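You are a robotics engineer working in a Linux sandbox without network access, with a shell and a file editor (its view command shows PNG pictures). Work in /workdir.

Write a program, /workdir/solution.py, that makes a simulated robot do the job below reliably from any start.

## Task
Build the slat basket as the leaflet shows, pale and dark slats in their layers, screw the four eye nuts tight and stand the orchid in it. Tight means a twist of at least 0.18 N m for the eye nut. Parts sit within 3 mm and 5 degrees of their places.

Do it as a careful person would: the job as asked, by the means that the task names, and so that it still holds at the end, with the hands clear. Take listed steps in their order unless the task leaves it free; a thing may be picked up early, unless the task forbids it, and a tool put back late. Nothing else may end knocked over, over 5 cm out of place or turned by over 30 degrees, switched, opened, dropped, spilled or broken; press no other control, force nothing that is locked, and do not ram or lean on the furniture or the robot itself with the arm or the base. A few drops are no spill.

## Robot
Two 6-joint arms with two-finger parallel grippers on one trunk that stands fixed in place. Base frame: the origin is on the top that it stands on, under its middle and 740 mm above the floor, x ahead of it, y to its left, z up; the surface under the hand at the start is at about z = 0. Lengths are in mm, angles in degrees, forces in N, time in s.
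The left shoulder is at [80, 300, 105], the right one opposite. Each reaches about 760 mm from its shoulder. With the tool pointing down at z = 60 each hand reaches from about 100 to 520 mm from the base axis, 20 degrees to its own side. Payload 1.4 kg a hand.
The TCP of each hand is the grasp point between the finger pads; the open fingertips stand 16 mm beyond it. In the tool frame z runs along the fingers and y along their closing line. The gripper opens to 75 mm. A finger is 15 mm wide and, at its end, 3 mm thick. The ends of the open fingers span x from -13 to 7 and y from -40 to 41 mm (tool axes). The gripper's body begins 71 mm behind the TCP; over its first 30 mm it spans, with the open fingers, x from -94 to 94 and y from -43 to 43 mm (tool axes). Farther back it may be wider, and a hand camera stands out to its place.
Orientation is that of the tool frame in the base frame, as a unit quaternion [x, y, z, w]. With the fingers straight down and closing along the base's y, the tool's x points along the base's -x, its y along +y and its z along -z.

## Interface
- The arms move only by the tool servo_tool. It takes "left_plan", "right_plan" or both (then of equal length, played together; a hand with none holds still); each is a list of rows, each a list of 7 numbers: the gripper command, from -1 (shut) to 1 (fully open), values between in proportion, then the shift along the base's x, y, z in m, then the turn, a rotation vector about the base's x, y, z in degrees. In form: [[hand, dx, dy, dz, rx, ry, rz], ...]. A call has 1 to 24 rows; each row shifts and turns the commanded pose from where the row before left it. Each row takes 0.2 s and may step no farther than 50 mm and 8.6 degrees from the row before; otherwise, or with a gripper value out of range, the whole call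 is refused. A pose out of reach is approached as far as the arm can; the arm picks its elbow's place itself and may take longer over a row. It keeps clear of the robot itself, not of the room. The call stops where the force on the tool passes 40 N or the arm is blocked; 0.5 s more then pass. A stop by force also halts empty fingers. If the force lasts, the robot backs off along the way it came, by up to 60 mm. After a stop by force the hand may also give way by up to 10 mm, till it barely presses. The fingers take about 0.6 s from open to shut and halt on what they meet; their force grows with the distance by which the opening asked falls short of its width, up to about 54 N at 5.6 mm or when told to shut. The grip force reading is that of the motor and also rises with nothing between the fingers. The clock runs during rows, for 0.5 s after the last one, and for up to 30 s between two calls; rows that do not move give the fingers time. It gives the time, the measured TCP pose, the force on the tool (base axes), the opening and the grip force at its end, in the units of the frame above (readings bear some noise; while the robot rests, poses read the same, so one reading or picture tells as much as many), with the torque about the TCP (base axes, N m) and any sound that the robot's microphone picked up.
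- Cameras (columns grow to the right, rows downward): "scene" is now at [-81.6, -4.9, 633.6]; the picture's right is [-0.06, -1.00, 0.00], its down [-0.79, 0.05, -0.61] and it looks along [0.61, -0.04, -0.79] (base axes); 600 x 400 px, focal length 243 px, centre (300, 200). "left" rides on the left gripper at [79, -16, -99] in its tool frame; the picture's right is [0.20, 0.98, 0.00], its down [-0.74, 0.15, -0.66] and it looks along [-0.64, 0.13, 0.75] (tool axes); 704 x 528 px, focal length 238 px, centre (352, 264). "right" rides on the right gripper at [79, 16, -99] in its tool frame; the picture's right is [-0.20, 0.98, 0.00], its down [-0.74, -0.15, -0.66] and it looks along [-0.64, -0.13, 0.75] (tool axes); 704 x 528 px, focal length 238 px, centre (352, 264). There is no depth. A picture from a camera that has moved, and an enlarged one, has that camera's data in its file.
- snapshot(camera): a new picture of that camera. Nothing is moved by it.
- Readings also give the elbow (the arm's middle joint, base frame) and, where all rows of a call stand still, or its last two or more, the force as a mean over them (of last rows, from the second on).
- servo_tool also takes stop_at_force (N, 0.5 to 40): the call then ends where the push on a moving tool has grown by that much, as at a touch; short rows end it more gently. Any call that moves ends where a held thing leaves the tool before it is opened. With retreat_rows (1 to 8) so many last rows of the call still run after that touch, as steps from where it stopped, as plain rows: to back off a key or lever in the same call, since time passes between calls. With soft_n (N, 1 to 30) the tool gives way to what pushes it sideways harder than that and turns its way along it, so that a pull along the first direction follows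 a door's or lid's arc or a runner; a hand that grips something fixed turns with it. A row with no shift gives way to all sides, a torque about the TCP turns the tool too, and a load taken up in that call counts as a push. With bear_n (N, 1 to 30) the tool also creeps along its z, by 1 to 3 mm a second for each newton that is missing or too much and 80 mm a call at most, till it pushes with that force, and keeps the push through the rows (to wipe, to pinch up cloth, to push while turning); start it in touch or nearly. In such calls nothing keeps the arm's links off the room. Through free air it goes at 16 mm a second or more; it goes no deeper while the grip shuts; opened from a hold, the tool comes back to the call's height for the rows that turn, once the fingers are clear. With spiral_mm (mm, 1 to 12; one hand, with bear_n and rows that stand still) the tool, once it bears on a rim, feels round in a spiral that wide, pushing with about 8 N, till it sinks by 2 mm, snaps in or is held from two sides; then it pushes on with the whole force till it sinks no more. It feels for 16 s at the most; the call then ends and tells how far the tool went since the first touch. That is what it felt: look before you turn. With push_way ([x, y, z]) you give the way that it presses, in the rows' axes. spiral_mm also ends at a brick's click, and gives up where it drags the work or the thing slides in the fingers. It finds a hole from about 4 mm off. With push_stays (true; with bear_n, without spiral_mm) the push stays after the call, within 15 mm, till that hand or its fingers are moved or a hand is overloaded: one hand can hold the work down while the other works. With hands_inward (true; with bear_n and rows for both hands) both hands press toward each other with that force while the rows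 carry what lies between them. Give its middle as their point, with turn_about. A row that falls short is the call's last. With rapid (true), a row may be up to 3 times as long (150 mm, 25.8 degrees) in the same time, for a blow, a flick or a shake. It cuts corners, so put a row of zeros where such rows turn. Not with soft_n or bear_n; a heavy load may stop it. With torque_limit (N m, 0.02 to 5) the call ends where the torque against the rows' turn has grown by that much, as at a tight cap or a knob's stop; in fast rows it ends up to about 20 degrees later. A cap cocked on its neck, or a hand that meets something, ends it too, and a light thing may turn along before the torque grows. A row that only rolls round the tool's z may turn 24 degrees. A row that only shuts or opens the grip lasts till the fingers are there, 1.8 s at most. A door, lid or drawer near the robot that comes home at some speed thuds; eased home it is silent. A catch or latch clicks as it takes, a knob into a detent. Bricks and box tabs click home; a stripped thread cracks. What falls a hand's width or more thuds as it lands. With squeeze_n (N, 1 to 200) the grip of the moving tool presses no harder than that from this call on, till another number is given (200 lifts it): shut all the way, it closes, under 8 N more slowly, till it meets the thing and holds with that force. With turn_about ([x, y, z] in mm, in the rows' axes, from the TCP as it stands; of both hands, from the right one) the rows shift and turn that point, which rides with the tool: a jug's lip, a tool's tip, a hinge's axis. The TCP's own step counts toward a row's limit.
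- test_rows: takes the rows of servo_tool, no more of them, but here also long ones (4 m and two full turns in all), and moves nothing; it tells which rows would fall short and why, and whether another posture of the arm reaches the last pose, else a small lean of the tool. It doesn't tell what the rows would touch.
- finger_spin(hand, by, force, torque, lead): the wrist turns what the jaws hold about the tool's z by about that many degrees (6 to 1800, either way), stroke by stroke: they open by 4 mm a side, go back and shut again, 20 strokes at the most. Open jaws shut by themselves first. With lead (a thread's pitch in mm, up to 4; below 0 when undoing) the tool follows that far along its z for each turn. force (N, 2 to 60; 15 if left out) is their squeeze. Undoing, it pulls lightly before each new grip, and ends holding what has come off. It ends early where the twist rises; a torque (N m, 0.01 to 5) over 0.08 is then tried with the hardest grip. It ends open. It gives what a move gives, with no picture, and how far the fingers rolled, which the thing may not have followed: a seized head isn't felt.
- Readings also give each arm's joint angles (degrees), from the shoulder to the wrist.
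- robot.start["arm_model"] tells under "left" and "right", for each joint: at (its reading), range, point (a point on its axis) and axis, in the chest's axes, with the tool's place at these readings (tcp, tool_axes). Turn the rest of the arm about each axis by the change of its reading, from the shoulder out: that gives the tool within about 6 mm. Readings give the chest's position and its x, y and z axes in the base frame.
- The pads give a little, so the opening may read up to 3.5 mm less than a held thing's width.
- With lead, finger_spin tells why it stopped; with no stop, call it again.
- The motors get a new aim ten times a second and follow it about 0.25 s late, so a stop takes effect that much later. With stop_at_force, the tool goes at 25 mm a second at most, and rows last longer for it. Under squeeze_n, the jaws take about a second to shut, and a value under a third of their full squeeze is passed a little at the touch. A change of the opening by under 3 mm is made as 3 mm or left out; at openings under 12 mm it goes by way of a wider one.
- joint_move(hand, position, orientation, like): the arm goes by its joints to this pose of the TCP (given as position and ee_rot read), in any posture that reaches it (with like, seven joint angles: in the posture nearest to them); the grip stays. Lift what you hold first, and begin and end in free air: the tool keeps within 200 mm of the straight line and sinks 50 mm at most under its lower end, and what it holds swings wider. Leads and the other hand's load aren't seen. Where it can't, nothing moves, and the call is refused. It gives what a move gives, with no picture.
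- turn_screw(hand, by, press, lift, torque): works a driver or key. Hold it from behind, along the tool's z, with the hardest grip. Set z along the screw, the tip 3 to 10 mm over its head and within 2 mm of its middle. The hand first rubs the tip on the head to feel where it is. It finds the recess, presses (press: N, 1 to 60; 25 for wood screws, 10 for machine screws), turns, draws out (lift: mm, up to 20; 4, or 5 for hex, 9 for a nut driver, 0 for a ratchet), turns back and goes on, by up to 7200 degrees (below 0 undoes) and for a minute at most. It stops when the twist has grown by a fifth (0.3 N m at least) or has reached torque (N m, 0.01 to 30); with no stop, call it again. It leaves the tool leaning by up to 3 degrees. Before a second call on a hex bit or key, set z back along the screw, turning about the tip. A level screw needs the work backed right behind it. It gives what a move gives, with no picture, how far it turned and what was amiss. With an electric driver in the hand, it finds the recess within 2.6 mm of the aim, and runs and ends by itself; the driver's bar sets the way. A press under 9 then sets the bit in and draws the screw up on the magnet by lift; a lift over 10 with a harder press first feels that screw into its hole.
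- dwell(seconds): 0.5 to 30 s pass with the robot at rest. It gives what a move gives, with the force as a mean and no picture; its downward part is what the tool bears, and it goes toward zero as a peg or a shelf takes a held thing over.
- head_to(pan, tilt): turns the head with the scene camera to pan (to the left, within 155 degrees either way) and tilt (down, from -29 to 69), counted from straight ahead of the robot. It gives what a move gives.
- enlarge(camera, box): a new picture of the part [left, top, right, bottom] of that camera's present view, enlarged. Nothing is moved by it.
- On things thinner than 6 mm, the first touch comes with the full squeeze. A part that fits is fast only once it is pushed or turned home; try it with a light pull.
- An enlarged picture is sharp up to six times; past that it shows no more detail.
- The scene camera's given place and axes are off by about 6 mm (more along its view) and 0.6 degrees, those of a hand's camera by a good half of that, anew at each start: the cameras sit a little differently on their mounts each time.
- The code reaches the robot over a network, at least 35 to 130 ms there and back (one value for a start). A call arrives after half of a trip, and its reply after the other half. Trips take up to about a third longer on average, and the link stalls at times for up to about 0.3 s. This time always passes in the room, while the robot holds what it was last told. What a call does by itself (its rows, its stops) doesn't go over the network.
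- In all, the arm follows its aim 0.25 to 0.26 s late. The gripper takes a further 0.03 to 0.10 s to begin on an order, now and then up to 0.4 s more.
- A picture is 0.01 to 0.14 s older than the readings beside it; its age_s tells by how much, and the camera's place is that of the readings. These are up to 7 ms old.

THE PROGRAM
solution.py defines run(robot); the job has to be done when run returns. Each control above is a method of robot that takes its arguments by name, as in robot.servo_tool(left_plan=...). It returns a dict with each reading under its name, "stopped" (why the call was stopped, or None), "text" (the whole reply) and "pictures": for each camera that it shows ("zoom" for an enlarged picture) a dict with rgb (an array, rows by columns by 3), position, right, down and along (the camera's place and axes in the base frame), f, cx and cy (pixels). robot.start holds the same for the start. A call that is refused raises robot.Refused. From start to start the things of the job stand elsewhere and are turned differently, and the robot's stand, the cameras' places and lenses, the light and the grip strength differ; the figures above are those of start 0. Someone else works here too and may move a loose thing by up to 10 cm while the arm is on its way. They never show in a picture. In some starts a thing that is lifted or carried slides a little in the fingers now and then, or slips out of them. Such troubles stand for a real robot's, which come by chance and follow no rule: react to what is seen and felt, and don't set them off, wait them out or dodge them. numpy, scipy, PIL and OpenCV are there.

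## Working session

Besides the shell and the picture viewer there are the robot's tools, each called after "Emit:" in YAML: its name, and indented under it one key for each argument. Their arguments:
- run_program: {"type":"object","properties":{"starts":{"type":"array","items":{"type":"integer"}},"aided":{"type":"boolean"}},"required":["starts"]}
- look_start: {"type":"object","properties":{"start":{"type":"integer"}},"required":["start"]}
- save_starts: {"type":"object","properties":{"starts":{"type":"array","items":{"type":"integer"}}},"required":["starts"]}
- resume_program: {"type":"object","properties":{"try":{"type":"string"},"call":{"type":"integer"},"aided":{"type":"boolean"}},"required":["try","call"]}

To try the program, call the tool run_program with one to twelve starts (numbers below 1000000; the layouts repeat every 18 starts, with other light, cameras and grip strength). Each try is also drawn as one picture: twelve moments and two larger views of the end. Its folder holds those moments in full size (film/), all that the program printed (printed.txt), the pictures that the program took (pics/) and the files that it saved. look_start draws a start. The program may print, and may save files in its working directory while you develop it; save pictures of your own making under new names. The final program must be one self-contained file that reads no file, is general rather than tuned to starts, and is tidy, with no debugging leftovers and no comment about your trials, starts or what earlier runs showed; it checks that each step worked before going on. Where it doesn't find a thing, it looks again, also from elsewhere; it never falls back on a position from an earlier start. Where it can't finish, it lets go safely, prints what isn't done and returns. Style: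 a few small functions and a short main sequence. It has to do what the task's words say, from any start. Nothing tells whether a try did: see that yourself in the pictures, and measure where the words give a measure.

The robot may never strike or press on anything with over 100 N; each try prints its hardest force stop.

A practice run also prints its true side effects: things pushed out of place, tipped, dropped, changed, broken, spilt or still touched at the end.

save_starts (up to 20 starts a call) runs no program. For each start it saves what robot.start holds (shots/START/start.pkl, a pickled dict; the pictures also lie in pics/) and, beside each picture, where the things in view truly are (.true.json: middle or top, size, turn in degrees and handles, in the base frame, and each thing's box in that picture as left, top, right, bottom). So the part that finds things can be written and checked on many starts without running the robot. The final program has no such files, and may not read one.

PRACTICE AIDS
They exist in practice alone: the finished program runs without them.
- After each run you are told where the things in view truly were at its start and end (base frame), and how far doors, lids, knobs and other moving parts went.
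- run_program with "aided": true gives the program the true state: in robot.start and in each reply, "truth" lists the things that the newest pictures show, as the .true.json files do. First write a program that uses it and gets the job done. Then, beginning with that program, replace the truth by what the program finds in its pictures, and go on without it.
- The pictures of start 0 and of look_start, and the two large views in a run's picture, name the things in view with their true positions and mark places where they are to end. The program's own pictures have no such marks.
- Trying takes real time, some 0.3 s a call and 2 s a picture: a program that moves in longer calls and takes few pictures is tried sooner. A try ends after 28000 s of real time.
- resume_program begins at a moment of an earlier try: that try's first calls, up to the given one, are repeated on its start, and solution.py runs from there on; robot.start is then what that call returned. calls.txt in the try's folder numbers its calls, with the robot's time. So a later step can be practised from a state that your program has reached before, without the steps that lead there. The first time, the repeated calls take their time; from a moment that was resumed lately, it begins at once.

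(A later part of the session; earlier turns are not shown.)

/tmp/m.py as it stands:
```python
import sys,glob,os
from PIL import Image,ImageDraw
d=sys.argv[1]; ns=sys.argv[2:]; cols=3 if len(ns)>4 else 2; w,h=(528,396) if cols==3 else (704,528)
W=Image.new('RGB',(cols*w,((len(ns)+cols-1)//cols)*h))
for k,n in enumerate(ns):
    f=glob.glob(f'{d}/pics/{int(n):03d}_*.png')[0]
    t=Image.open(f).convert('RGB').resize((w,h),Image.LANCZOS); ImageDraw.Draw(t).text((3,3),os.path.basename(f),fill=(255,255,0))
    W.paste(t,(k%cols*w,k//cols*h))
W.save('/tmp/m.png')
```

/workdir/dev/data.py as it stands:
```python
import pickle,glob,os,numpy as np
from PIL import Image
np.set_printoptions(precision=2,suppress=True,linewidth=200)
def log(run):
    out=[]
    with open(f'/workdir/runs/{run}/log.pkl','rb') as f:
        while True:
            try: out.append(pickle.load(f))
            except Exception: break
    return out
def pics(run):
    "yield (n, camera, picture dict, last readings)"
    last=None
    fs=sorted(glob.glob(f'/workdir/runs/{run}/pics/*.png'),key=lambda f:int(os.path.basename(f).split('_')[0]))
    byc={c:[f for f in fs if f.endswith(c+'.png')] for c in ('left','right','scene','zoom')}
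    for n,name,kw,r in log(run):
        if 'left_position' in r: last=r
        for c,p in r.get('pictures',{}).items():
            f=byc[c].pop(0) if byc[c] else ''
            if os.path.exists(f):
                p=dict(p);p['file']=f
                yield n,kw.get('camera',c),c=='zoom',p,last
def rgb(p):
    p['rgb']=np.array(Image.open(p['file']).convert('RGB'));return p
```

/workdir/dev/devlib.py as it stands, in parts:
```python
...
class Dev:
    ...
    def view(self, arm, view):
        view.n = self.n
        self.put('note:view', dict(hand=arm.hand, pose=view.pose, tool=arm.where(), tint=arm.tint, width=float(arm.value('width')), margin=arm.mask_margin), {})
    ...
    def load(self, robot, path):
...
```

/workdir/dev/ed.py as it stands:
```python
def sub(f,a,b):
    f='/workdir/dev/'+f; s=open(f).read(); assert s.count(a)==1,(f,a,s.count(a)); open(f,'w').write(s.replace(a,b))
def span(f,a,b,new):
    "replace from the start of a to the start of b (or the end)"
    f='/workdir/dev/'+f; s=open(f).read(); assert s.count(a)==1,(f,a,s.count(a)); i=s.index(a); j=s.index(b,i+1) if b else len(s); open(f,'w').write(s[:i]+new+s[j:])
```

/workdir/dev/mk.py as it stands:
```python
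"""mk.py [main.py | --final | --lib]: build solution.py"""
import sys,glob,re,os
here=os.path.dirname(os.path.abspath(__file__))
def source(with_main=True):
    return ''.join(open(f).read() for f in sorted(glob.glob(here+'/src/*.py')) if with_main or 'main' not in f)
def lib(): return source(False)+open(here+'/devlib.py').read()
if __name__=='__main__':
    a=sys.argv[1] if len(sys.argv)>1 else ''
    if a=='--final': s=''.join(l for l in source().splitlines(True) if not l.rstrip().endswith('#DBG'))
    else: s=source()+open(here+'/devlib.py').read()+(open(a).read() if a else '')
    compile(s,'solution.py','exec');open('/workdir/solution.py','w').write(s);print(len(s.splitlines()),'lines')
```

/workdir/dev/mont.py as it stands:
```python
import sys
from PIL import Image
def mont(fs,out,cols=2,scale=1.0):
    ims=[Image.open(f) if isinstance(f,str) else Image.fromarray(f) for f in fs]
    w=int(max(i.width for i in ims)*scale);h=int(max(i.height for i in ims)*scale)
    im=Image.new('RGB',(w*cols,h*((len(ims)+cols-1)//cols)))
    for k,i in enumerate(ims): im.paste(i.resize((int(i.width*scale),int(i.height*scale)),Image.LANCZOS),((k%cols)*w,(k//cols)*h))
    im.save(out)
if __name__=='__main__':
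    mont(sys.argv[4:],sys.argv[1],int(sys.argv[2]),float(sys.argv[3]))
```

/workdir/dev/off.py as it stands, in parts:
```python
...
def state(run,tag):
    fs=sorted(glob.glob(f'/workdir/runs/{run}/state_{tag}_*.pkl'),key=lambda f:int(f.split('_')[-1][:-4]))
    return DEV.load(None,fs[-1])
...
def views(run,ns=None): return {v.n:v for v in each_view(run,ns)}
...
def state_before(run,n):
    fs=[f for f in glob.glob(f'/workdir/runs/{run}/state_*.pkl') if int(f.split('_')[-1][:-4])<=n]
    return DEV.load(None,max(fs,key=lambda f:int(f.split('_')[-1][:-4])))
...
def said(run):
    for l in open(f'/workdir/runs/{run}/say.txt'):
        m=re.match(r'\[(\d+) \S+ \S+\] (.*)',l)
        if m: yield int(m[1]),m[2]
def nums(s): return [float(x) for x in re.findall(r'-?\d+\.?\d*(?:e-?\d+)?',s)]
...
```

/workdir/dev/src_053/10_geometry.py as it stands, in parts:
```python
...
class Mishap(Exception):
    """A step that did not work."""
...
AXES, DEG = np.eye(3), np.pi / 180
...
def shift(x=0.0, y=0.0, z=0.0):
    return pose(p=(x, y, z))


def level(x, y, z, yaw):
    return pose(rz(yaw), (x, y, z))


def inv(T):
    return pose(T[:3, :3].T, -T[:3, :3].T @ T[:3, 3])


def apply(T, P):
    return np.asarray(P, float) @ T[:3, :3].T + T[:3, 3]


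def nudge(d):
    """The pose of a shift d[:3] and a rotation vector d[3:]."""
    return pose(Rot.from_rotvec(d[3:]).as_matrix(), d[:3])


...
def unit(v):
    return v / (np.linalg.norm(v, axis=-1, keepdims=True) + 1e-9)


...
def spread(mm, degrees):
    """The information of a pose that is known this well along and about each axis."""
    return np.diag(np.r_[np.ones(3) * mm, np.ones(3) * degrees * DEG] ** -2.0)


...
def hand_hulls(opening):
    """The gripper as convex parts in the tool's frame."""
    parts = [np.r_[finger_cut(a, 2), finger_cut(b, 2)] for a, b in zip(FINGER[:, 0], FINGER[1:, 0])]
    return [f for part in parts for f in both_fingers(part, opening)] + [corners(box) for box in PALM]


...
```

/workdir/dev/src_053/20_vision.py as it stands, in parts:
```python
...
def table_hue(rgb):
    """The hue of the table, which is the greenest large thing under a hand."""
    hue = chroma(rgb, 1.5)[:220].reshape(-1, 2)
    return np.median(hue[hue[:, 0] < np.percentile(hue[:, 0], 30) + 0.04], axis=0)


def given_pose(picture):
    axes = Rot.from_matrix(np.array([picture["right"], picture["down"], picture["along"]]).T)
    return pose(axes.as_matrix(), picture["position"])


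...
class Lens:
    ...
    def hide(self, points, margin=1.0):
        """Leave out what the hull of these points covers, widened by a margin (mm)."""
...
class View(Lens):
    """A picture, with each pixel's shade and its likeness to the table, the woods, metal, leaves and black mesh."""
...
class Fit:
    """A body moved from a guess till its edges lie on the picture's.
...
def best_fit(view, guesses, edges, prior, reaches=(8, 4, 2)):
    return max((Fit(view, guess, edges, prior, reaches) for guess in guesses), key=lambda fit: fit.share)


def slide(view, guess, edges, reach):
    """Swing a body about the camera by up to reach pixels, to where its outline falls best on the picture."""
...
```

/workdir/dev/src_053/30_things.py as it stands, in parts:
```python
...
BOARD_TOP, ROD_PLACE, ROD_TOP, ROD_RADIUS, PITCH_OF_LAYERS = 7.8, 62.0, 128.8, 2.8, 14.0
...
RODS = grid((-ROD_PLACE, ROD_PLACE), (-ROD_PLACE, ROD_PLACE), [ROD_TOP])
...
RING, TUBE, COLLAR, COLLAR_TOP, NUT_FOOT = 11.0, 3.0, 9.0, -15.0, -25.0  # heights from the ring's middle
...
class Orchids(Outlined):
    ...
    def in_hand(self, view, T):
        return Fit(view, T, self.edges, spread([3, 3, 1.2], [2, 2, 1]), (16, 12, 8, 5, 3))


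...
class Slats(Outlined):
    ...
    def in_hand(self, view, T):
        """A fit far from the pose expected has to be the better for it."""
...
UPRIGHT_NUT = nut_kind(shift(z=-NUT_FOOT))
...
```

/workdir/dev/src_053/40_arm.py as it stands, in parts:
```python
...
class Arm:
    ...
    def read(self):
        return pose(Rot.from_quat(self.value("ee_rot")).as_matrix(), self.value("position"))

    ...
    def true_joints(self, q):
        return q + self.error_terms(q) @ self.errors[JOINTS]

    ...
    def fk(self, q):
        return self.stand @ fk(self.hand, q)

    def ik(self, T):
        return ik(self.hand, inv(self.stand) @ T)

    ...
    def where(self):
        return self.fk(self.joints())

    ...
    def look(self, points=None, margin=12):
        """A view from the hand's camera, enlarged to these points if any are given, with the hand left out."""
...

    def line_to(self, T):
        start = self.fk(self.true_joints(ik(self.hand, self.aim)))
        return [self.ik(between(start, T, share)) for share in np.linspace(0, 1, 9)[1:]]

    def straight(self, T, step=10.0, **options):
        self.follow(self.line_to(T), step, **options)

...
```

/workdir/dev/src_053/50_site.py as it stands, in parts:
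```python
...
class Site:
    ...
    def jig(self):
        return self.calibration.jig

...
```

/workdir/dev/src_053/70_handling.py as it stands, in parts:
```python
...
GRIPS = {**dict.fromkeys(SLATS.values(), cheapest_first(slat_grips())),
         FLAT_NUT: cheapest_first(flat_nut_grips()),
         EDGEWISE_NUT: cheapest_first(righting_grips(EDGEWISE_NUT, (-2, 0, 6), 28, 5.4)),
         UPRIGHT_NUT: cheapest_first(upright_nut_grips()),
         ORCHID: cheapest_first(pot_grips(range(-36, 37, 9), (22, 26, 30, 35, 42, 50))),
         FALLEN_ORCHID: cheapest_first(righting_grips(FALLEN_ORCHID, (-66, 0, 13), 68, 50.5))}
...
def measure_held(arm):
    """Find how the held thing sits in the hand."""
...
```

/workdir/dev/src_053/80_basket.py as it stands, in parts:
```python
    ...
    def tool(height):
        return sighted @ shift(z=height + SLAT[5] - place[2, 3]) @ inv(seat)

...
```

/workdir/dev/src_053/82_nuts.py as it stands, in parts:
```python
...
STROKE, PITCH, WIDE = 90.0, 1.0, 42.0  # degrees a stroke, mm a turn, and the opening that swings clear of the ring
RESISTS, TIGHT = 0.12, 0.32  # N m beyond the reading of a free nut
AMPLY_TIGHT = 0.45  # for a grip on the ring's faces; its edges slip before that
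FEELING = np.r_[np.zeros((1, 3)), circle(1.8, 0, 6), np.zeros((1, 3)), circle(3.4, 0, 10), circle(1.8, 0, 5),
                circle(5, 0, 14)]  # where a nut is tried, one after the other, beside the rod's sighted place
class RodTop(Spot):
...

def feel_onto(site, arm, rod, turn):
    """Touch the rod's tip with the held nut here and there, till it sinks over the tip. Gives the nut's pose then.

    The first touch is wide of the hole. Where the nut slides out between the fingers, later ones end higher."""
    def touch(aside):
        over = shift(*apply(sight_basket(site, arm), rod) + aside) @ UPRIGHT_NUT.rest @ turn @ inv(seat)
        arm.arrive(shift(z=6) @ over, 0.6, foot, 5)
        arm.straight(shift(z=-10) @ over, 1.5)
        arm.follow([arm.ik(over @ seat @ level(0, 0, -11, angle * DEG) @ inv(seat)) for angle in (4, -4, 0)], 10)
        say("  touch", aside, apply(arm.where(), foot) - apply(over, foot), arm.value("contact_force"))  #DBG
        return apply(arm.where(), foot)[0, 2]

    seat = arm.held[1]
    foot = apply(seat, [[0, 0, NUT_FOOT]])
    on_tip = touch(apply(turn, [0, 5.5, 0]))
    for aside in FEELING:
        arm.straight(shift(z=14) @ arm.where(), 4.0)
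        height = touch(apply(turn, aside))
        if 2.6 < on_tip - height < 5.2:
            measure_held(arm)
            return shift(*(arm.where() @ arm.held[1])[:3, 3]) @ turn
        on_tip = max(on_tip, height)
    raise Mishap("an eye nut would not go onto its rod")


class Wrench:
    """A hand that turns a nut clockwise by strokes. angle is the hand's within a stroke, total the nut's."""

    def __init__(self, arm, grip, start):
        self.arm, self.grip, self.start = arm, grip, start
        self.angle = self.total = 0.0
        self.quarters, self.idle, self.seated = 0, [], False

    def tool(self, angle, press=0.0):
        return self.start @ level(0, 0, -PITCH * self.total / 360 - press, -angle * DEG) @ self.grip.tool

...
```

View /tmp/m.png

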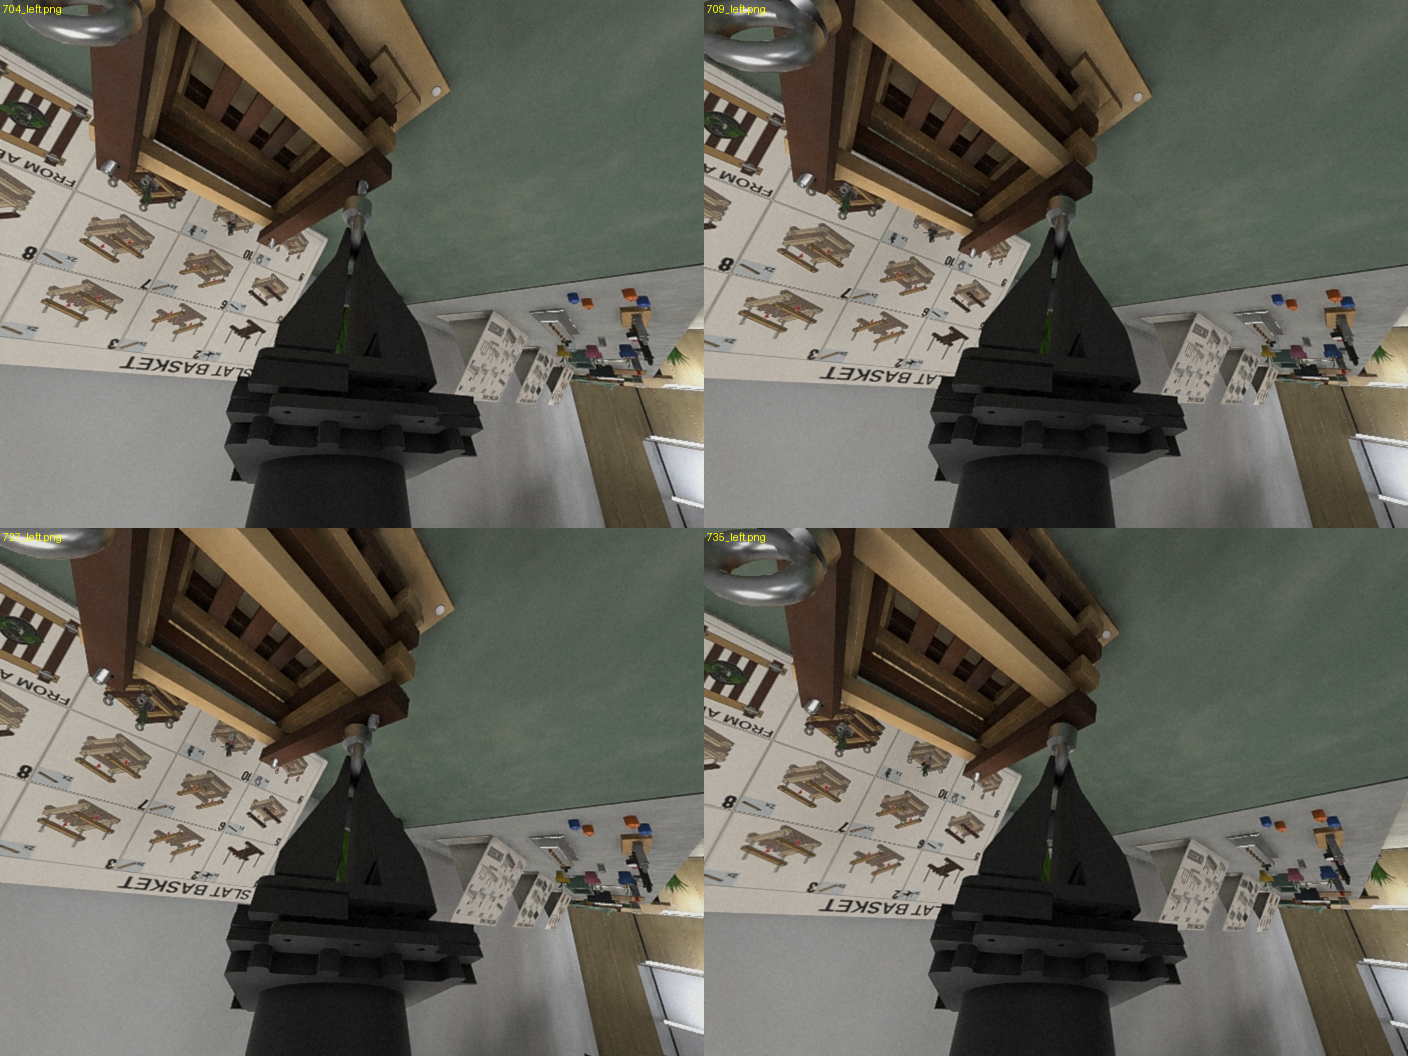

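```bash
cd /workdir; python3 - <<'E'
import glob,os,json
d='runs/053_start3075'
calls=[l.split() for l in open(d+'/calls.txt')]
pc=[(int(c[0]),float(c[1]),c[3]) for c in calls if c[3]!='servo_tool']
fs=sorted(glob.glob(d+'/pics/*.json'),key=lambda f:int(os.path.basename(f).split('_')[0]))
fs=[f for f in fs if not os.path.basename(f).startswith('000')]
print(len(pc),len(fs))
out=[]
for (n,t,k),f in zip(pc,fs):
    if t>200: out.append(f"{n}@{t:.0f}:{os.path.basename(f)[:-5].replace('_zoom','z').replace('_left','l').replace('_right','r')}{[round(v) for v in json.load(open(f))['position']]}".replace(' ',''))
print(' '.join(out))
E
```

```text
254 254
142@204:169r[173,-222,131] 149@215:177z[171,-223,124] 152@225:181z[221,-202,236] 153@226:182r[221,-202,236] 155@228:184r[222,-200,224] 158@233:187z[223,-201,202] 164@250:194r[159,22,136] 170@259:201z[163,20,127] 172@263:203z[220,-79,236] 173@264:204r[220,-79,236] 175@266:207r[221,-78,229] 178@271:210z[223,-77,207] 184@287:217r[162,87,125] 191@298:225z[143,94,116] 194@307:228z[369,-255,221] 195@307:229r[369,-255,221] 197@309:231r[373,-261,212] 200@314:235z[372,-261,191] 207@332:243r[92,139,139] 214@343:250z[93,140,126] 217@351:254z[246,-266,234] 218@351:255r[246,-266,234] 220@353:257r[247,-268,222] 223@359:260z[249,-268,202] 230@376:268r[177,-394,128] 236@386:274z[175,-393,126] 238@390:277z[221,-202,235] 239@390:278r[221,-202,235] 241@392:280r[223,-202,227] 244@398:283z[222,-202,207] 250@411:290r[172,-352,129] 252@416:292r[35,-532,130] 258@425:298z[35,-534,129] 261@432:301z[221,-79,236] 262@432:302r[221,-79,236] 264@434:305r[220,-76,229] 267@440:308z[223,-77,208] 274@458:316r[405,-520,116] 276@464:318r[437,-246,117] 283@475:325z[434,-244,109] 287@491:330z[370,-256,221] 288@492:331r[370,-256,221] 290@494:333r[371,-255,209] 293@499:336z[372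,-257,189] 300@515:344r[172,-354,129] 302@524:346r[165,-300,139] 306@537:350r[423,-494,141] 309@552:354r[163,-354,86] 315@562:360z[162,-352,84] 325@582:371r[110,-109,131] 331@592:377z[109,-108,126] 333@596:379z[248,-266,233] 334@596:380r[248,-266,233] 336@598:382r[248,-268,221] 340@606:386z[249,-268,201] 346@619:393r[369,-26,133] 353@630:400z[370,-21,124] 356@639:403z[200,-202,235] 357@640:404r[200,-202,235] 359@642:406r[202,-200,224] 362@647:410z[203,-201,205] 369@666:417l[397,292,88] 377@678:425z[402,298,82] 380@685:429z[190,-119,203] 381@686:430l[190,-119,203] 383@688:432l[184,-126,188] 388@698:437z[189,-123,172] 397@728:447r[129,163,127] 411@758:461l[184,271,131] 417@767:468z[184,273,128] 429@800:480r[107,-117,122] 436@810:488z[106,-124,116] 438@815:490z[369,-274,221] 439@815:491r[369,-274,221] 441@818:493r[372,-277,210] 444@823:496z[374,-279,189] 452@850:505l[116,205,130] 458@861:511z[123,177,129] 470@891:524r[111,-108,132] 476@900:530z[112,-110,126] 478@904:532z[247,-266,233] 479@904:533r[247,-266,233] 481@907:535r[249,-266,224] 484@912:538z[249,-267,203] 492@937:547r[422,-494,139] 499@947:554z[421,-494,130] 502@956:557z[270,-204,246] 503@957:558r[270,-204,246] 505@959:560r[271,-200,233] 508@965:563z[270,-202,222] 510@967:565z[270,-202,236] 511@967:566r[270,-202,236] 514@973:569z[271,-202,210] 520@990:576r[167,-312,144] 522@997:578r[166,-315,165] 528@1006:584z[166,-314,163] 536@1020:592r[224,-335,128] 543@1030:599z[221,-334,125] 545@1036:601z[221,-80,236] 546@1036:602r[221,-80,236] 548@1039:605r[222,-77,228] 551@1044:608z[223,-78,206] 558@1059:615r[334,-322,91] 574@1096:632r[257,-257,156] 580@1107:638z[253,-260,152] 583@1115:641z[203,-318,245] 584@1115:642r[203,-318,245] 589@1125:647r[196,-316,235] 597@1140:655z[202,-318,219] 697@1360:759r[220,-410,165] 713@1401:775r[344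,-287,89] 728@1438:791r[237,-394,154] 734@1449:797z[235,-393,151] 737@1458:800z[247,-212,246] 738@1459:801r[247,-212,246] 746@1474:809r[243,-212,234] 752@1486:815z[248,-211,219] 859@1722:925r[64,-413,166] 874@1760:941r[255,-455,88] 890@1798:957r[256,-341,154] 897@1811:964z[252,-342,152] 900@1818:967z[314,-310,244] 901@1818:968r[314,-310,244] 910@1835:977r[308,-307,231] 915@1845:982z[313,-309,217] 1012@2065:1082r[334,-635,94] 1014@2082:1084r[332,-605,89] 1016@2096:1086r[343,-638,108] 1034@2140:1104r[338,-634,88] 1052@2177:1123l[179,286,269] 1054@2181:1125z[302,291,328] 1056@2185:1127z[285,394,327] 1058@2188:1129l[148,383,270] 1060@2193:1131z[224,480,328] 1062@2196:1133z[133,533,327] 1064@2200:1135l[54,420,269] 1066@2205:1137z[29,540,328] 1068@2212:1139l[164,235,269] 1070@2215:1141z[276,189,328] 1072@2219:1143l[126,199,268] 1074@2222:1145z[209,110,327] 1076@2226:1147l[83,182,268] 1078@2229:1149z[126,66,328] 1081@2238:1152r[161,-280,274] 1083@2242:1154z[285,-275,329] 1085@2245:1156z[275,-372,329] 1087@2250:1158r[143,-366,274] 1089@2254:1160z[224,-457,328] 1091@2258:1162z[144,-512,329] 1093@2261:1164r[64,-406,274] 1095@2265:1166z[45,-527,328] 1098@2272:1169r[144,-238,274] 1100@2276:1171z[252,-183,328] 1102@2280:1173r[110,-208,274] 1104@2284:1176z[185,-112,329] 1106@2288:1178r[71,-196,274] 1108@2292:1180z[105,-78,328] 1112@2315:1184r[335,-637,92] 1114@2326:1186r[343,-661,87] 1116@2339:1188r[333,-608,90] 1138@2394:1210r[422,-250,165] 1154@2429:1227r[219,-333,90] 1171@2469:1244r[250,-369,155] 1178@2481:1251z[247,-367,151] 1181@2490:1254z[344,-207,245] 1182@2490:1255r[344,-207,245] 1187@2500:1260r[341,-205,232] 1196@2517:1269r[347,-208,230] 1204@2532:1277z[346,-204,217] 1301@2743:1376r[356,-427,165] 1307@2754:1382z[354,-429,156] 1310@2763:1385z[254,-265,292] 1311@2763:1386r[254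,-265,292] 1315@2771:1390r[256,-259,170] 1320@2780:1395r[240,-297,219] 1323@2787:1398z[268,-328,344] 1325@2793:1400r[267,-318,218] 1336@2819:1412z[103,-128,352]
```

```bash
cd /workdir/dev; cat > /tmp/k6.py <<'E'
import sys; sys.path.insert(0,'/workdir/dev')
from off import *
def judge(site,view,nut,rod):
    foot=apply(nut,[0,0,NUT_FOOT]); tip=apply(site.jig,rod)
    out=[]
    far=site.jig@shift(-rod[0],-rod[1],BOARD_TOP); a,b=unit(tip-far[:3,3]),unit(foot+[0,0,3.5]-far[:3,3])
    hung=shift(*far[:3,3])@nudge(np.r_[0,0,0,np.cross(a,b)])@shift(*-far[:3,3])@site.jig
    for g in (site.jig,hung):
        f=Fit(view,g,site.basket_edges,spread(4,2.0),(10,6,4,3,2))
        out.append((f.share,apply(inv(f.pose),foot)-rod))
    return out
if sys.argv[1]=='neg':
  for d in sorted(glob.glob('/workdir/runs/047_*'))[int(sys.argv[2])::2]:
    run=os.path.basename(d); S=list(said(run))
    ns=[]
    for i,(n,l) in enumerate(S):
        if l.startswith('  touch') and S[i+1][1].startswith(' sight'):
            held=[ll for nn,ll in S[:i] if ll.startswith(' held')][-1]; mv=[ll for nn,ll in S[:i] if ll.startswith('move')][-1]
            ns.append((S[i+1][0],mv))
    V=views(run,[n for n,_ in ns])
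    for n,mv in ns:
        site=state_before(run,n); v=V[n]; tilt=nums(mv.split(']')[-1])[0]
        g=min(GRIPS[UPRIGHT_NUT],key=lambda g:abs(np.arccos(-g.tool[2,2])/DEG-tilt)); nut=v.tool@inv(g.tool)
        rod=min(RODS,key=lambda r:np.linalg.norm(apply(site.jig,r)-nut[:3,3]))
        v.hide(apply(nut,UPRIGHT_NUT.skin),3)
        o=judge(site,v,nut,rod); b=max(o,key=lambda x:x[0])
        print(run[-4:],n,'%.2f %.1f | %.2f %.1f'%(o[0][0],o[0][1][2],o[1][0],o[1][1][2]),'best %.1f'%b[1][2],flush=True)
else:
    d='/workdir/runs/053_start3067'
    def load(n):
        f=glob.glob(f'{d}/pics/{n}_left.png')[0]; p=json.load(open(f[:-3]+'json')); p['rgb']=np.array(Image.open(f).convert('RGB')); return p
    tint=table_hue(load('000')['rgb']); site=state('047_start2041','15'); arm=site.arms[0]; site.jig[:]=level(377.8,195.7,0,-1*DEG)
    rod=RODS[1]; rng=np.random.default_rng(0); corr=None
    for n in (688,695,704,709,717,727,735):
        p=load(n); cam=given_pose(p)
        def mk_(cam):
            v=View(p,cam,tint); T=cam@inv(arm.mount)
            for hull in hand_hulls(5.4): v.hide(apply(T,hull),5)
            return v,T
        if corr is None:
            v,T=mk_(cam); f=max((Fit(v,slide(v,site.jig@nudge(rng.normal(0,1,6)*[5,5,5,.03,.03,.03]),site.jig_edges,30),site.jig_edges,spread(15,4),(12,8,5,3,2)) for _ in range(12)),key=lambda f:f.share)
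            corr=site.jig@inv(f.pose); print('share',f.share)
        v,T=mk_(corr@cam)
        if n==688:
            fs=[UPRIGHT_NUT.in_hand(View(p,corr@cam,tint),T@inv(g.tool)@shift(*rng.normal(0,1.5,3))) for g in GRIPS[UPRIGHT_NUT] for _ in range(4)]; f=max(fs,key=lambda f:f.share); seat=inv(T)@f.pose; print('nut share',f.share)
        nut=T@seat; v.hide(apply(nut,UPRIGHT_NUT.skin),3)
        o=judge(site,v,nut,rod); print(n,'nominal',(apply(inv(site.jig)@nut,[0,0,NUT_FOOT])-rod).round(1),[(round(float(s),2),x.round(1).tolist()) for s,x in o])
E
python3 /tmp/k6.py pos; (timeout 100 python3 /tmp/k6.py neg 0 > /tmp/pa.txt 2>&1 & timeout 100 python3 /tmp/k6.py neg 1 > /tmp/pb.txt 2>&1; wait); cat /tmp/pa.txt /tmp/pb.txt | paste - - | cut -c1-110; python3 /tmp/m.py ../runs/053_start3075 1082 1084 1086 1104 1186 1188
```

```text
share 0.7289473684210527
nut share 0.9444444444444444
688 nominal [ 0.4  2.1 18.5] [(0.7, [0.0, 1.8, 19.0]), (0.7, [0.1, 2.0, 18.6])]
695 nominal [-3.4  4.5 12. ] [(0.66, [-3.4, 3.5, 10.9]), (0.66, [-3.3, 3.6, 10.7])]
704 nominal [1.6 0.6 8. ] [(0.68, [3.1, 0.4, 7.3]), (0.67, [3.1, 0.5, 7.2])]
709 nominal [0.5 0.6 0.5] [(0.62, [1.3, 0.9, -3.3]), (0.62, [1.3, 0.9, -3.3])]
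717 nominal [ 0.2  2.5 -0.4] [(0.64, [0.7, -1.7, -2.8]), (0.64, [0.7, -1.7, -2.8])]
727 nominal [3.8 6.  8.1] [(0.26, [10.3, 0.7, 1.7]), (0.24, [-7.1, 1.2, -4.3])]
735 nominal [-21.1   5.2  10.9] [(0.12, [-19.6, 5.2, 15.4]), (0.11, [-20.9, 3.8, 17.4])]
2034 630 0.70 11.6 | 0.70 11.2 best 11.6	2034 877 0.74 14.4 | 0.75 14.2 best 14.2
2034 1046 0.76 10.0 | 0.43 1.1 best 10.0	2034 1198 0.83 11.6 | 0.74 9.4 best 11.6
2037 543 0.71 13.2 | 0.37 12.3 best 13.2	2037 698 0.80 14.4 | 0.80 14.0 best 14.4
2037 706 0.78 13.1 | 0.78 12.8 best 12.8	2037 712 0.80 13.6 | 0.79 13.1 best 13.6
2037 718 0.79 14.8 | 0.79 14.2 best 14.8	2037 922 0.74 11.7 | 0.51 7.3 best 11.7
2037 930 0.78 6.8 | 0.77 6.3 best 6.8	2037 939 0.74 12.3 | 0.53 8.2 best 12.3
2037 1108 0.82 11.5 | 0.84 10.9 best 10.9	2039 579 0.75 12.4 | 0.75 12.1 best 12.4
2039 721 0.75 14.3 | 0.73 13.9 best 14.3	2039 882 0.79 7.6 | 0.50 2.4 best 7.6
2039 1052 0.77 15.9 | 0.71 13.4 best 15.9	2046 527 0.68 10.2 | 0.67 9.9 best 10.2
2046 666 0.65 16.3 | 0.67 15.6 best 15.6	2046 829 0.62 13.8 | 0.35 8.6 best 13.8
2046 837 0.64 13.6 | 0.60 13.4 best 13.6	2046 842 0.64 13.7 | 0.38 12.7 best 13.7
2046 1009 0.70 14.6 | 0.71 13.4 best 13.4	2046 1014 0.74 16.2 | 0.72 13.1 best 16.2
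2048 541 0.75 11.1 | 0.75 11.0 best 11.1	2048 682 0.80 12.2 | 0.80 11.3 best 11.3
2048 849 0.83 13.5 | 0.48 13.4 best 13.5	2048 1010 0.84 14.3 | 0.86 12.7 best 12.7
2050 495 0.70 10.7 | 0.70 10.4 best 10.4	2050 637 0.81 15.8 | 0.80 15.4 best 15.8
2050 788 0.77 10.7 | 0.45 8.9 best 10.7	2050 794 0.77 8.8 | 0.75 8.6 best 8.8
2050 800 0.78 10.1 | 0.79 9.8 best 9.8	2050 935 0.75 18.5 | 0.70 17.7 best 18.5
2036 694 0.73 6.8 | 0.74 6.7 best 6.7	2036 833 0.69 13.5 | 0.69 13.2 best 13.5
2036 993 0.78 11.2 | 0.75 10.5 best 11.2	2036 1147 0.71 7.2 | 0.72 7.0 best 7.0
2038 593 0.72 10.9 | 0.72 10.7 best 10.9	2038 754 0.70 12.9 | 0.69 12.6 best 12.9
2038 921 0.75 13.5 | 0.76 13.2 best 13.2	2038 1079 0.72 12.0 | 0.76 8.7 best 8.7
2041 490 0.80 11.2 | 0.79 11.0 best 11.2	2041 708 0.65 10.0 | 0.65 9.9 best 10.0
2041 876 0.75 13.5 | 0.59 8.5 best 13.5	2041 1049 0.86 8.7 | 0.87 7.9 best 7.9
2047 654 0.78 11.1 | 0.78 10.8 best 10.8	2047 809 0.83 12.8 | 0.82 12.8 best 12.8
2047 817 0.82 14.0 | 0.82 13.7 best 14.0	2047 825 0.81 12.3 | 0.83 12.1 best 12.1
2047 834 0.82 13.6 | 0.82 13.3 best 13.6	2047 1004 0.90 13.2 | 0.51 5.5 best 13.2
2047 1244 0.82 11.4 | 0.79 11.1 best 11.4	2047 1253 0.82 10.2 | 0.78 9.9 best 10.2
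2047 1260 0.80 11.7 | 0.84 11.4 best 11.4	2049 529 0.76 12.0 | 0.74 11.9 best 12.0
2049 682 0.79 12.7 | 0.78 12.4 best 12.7	2049 841 0.69 13.6 | 0.43 8.7 best 13.6
2049 1011 0.75 12.5 | 0.58 8.8 best 12.5	2051 534 0.72 10.3 | 0.72 10.1 best 10.3
2051 703 0.83 13.2 | 0.83 12.9 best 12.9	2051 875 0.80 12.0 | 0.50 9.8 best 12.0
2051 1103 0.79 16.9 | 0.78 15.1 best 16.9	
```

View /tmp/m.png

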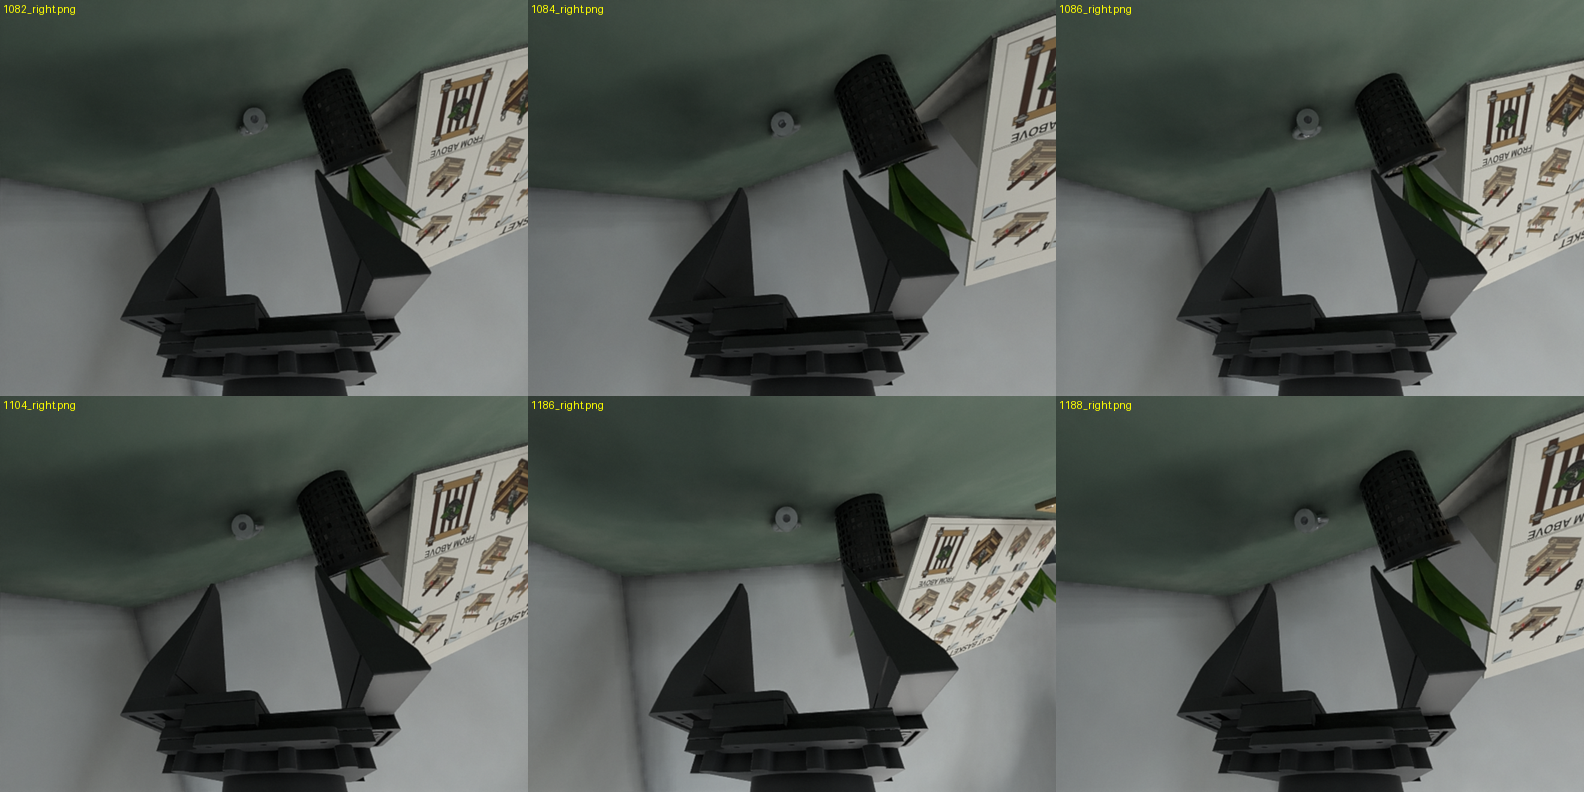

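```bash
cd /workdir/dev; cat > /tmp/e.py <<'E'
from ed import *
sub('src/82_nuts.py','''def feel_onto(site, arm, rod, turn):
''','''def is_caught(site, view, nut, rod):
    """Whether a lifted nut is still on its rod, and has drawn that corner of the basket up with it."""
    foot = apply(nut, [0, 0, NUT_FOOT])
    tip = apply(inv(site.jig), foot) + [0, 0, SINK]
    lean = (tip[2] - rod[2]) * np.cross(rod, AXES[2]) / (4 * ROD_PLACE ** 2)
    hanging = site.jig @ shift(*tip) @ nudge(np.r_[0, 0, 0, lean]) @ shift(*-rod)
    view.hide(apply(nut, UPRIGHT_NUT.skin), 3)
    basket = best_fit(view, [site.jig, hanging], site.basket_edges, spread(4, 2), (10, 6, 4, 3, 2))
    off = apply(inv(basket.pose), foot) - rod
    say("  caught?", basket.share, tip - rod, off)  #DBG
    return basket.share > 0.4 and off[2] < 0 and np.linalg.norm(off[:2]) < 4


def lift_off(site, arm, rod):
    """Lift the held nut from a rod. Tells whether it came off; one that has caught the thread is let down again."""
    pressing = arm.aimed()
    arm.straight(shift(z=14) @ arm.where(), 4.0)
    caught = is_caught(site, arm.look(), arm.where() @ arm.held[1], rod)
    if caught:
        arm.straight(pressing, 2.0)
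    return not caught


def feel_onto(site, arm, rod, turn):
''')
span('src/82_nuts.py','''    for aside in FEELING:
''','''

class Wrench''','''    for aside in FEELING:
        if not lift_off(site, arm, rod):
            break
        height = touch(apply(turn, aside))
        if 2.6 < on_tip - height < 5.2:
            break
        on_tip = max(on_tip, height)
    else:
        if lift_off(site, arm, rod):
            raise Mishap("an eye nut would not go onto its rod")
    measure_held(arm)
    return shift(*(arm.where() @ arm.held[1])[:3, 3]) @ turn
''')
sub('src/82_nuts.py','''RESISTS, TIGHT =''','''SINK = 3.4  # how far a nut drops over a rod's tip before it is turned
RESISTS, TIGHT =''')
sub('src/40_arm.py','''    def line_to(self, T):
        start = self.fk(self.true_joints(ik(self.hand, self.aim)))
''','''    def aimed(self):
        return self.fk(self.true_joints(ik(self.hand, self.aim)))

    def line_to(self, T):
        start = self.aimed()
''')
E
PYTHONPATH=. python3 /tmp/e.py
python3 - <<'E'
s=open('/tmp/k6.py').read()
s=s.replace('''o=judge(site,v,nut,rod); b=max(o,key=lambda x:x[0])
        print(run[-4:],n,'%.2f %.1f | %.2f %.1f'%(o[0][0],o[0][1][2],o[1][0],o[1][1][2]),'best %.1f'%b[1][2],flush=True)''','''print(run[-4:],n,is_caught(site,v,nut,rod),flush=True)''')
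s=s[:s.index("        o=judge(site,v,nut,rod); print(n,'nominal'")]+"        print(n,is_caught(site,v,nut,rod))\n"
s=s.replace("glob.glob('/workdir/runs/047_*')","glob.glob('/workdir/runs/04[57]_*')")
open('/tmp/k7.py','w').write(s)
E
python3 /tmp/k7.py pos; (timeout 150 python3 /tmp/k7.py neg 0 > /tmp/pa.txt 2>&1 & timeout 150 python3 /tmp/k7.py neg 1 > /tmp/pb.txt 2>&1; wait); cat /tmp/pa.txt /tmp/pb.txt > /tmp/pc.txt; grep -c False /tmp/pc.txt; grep -B1 "True\|Error" /tmp/pc.txt; grep caught /tmp/pc.txt | sed 's/.*\[//; s/\]//' | awk '{print $3}' | sort -n | head -6 | tr '\n' ' '; ls ../runs/047_start2041/state_14_*
```

```text
share 0.7289473684210527
nut share 0.9444444444444444
  caught? 0.71 [ 0.41  2.09 21.88] [ 0.34  2.36 18.21]
688 False
  caught? 0.66 [-3.42  4.51 15.44] [-3.19  3.9  10.43]
695 False
  caught? 0.68 [ 1.6   0.65 11.36] [3.17 0.64 7.09]
704 False
  caught? 0.62 [0.5  0.59 3.85] [ 1.31  0.94 -3.35]
709 True
  caught? 0.65 [0.22 2.47 3.03] [ 0.68 -1.65 -2.91]
717 True
  caught? 0.26 [ 3.83  5.97 11.46] [10.29  0.72  1.7 ]
727 False
  caught? 0.69 [-21.09   5.23  14.32] [ 1.69 -0.94 -3.23]
735 True
110
6.76 6.79 7.24 7.3 8. 8.72 ../runs/047_start2041/state_14_451.pkl
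```

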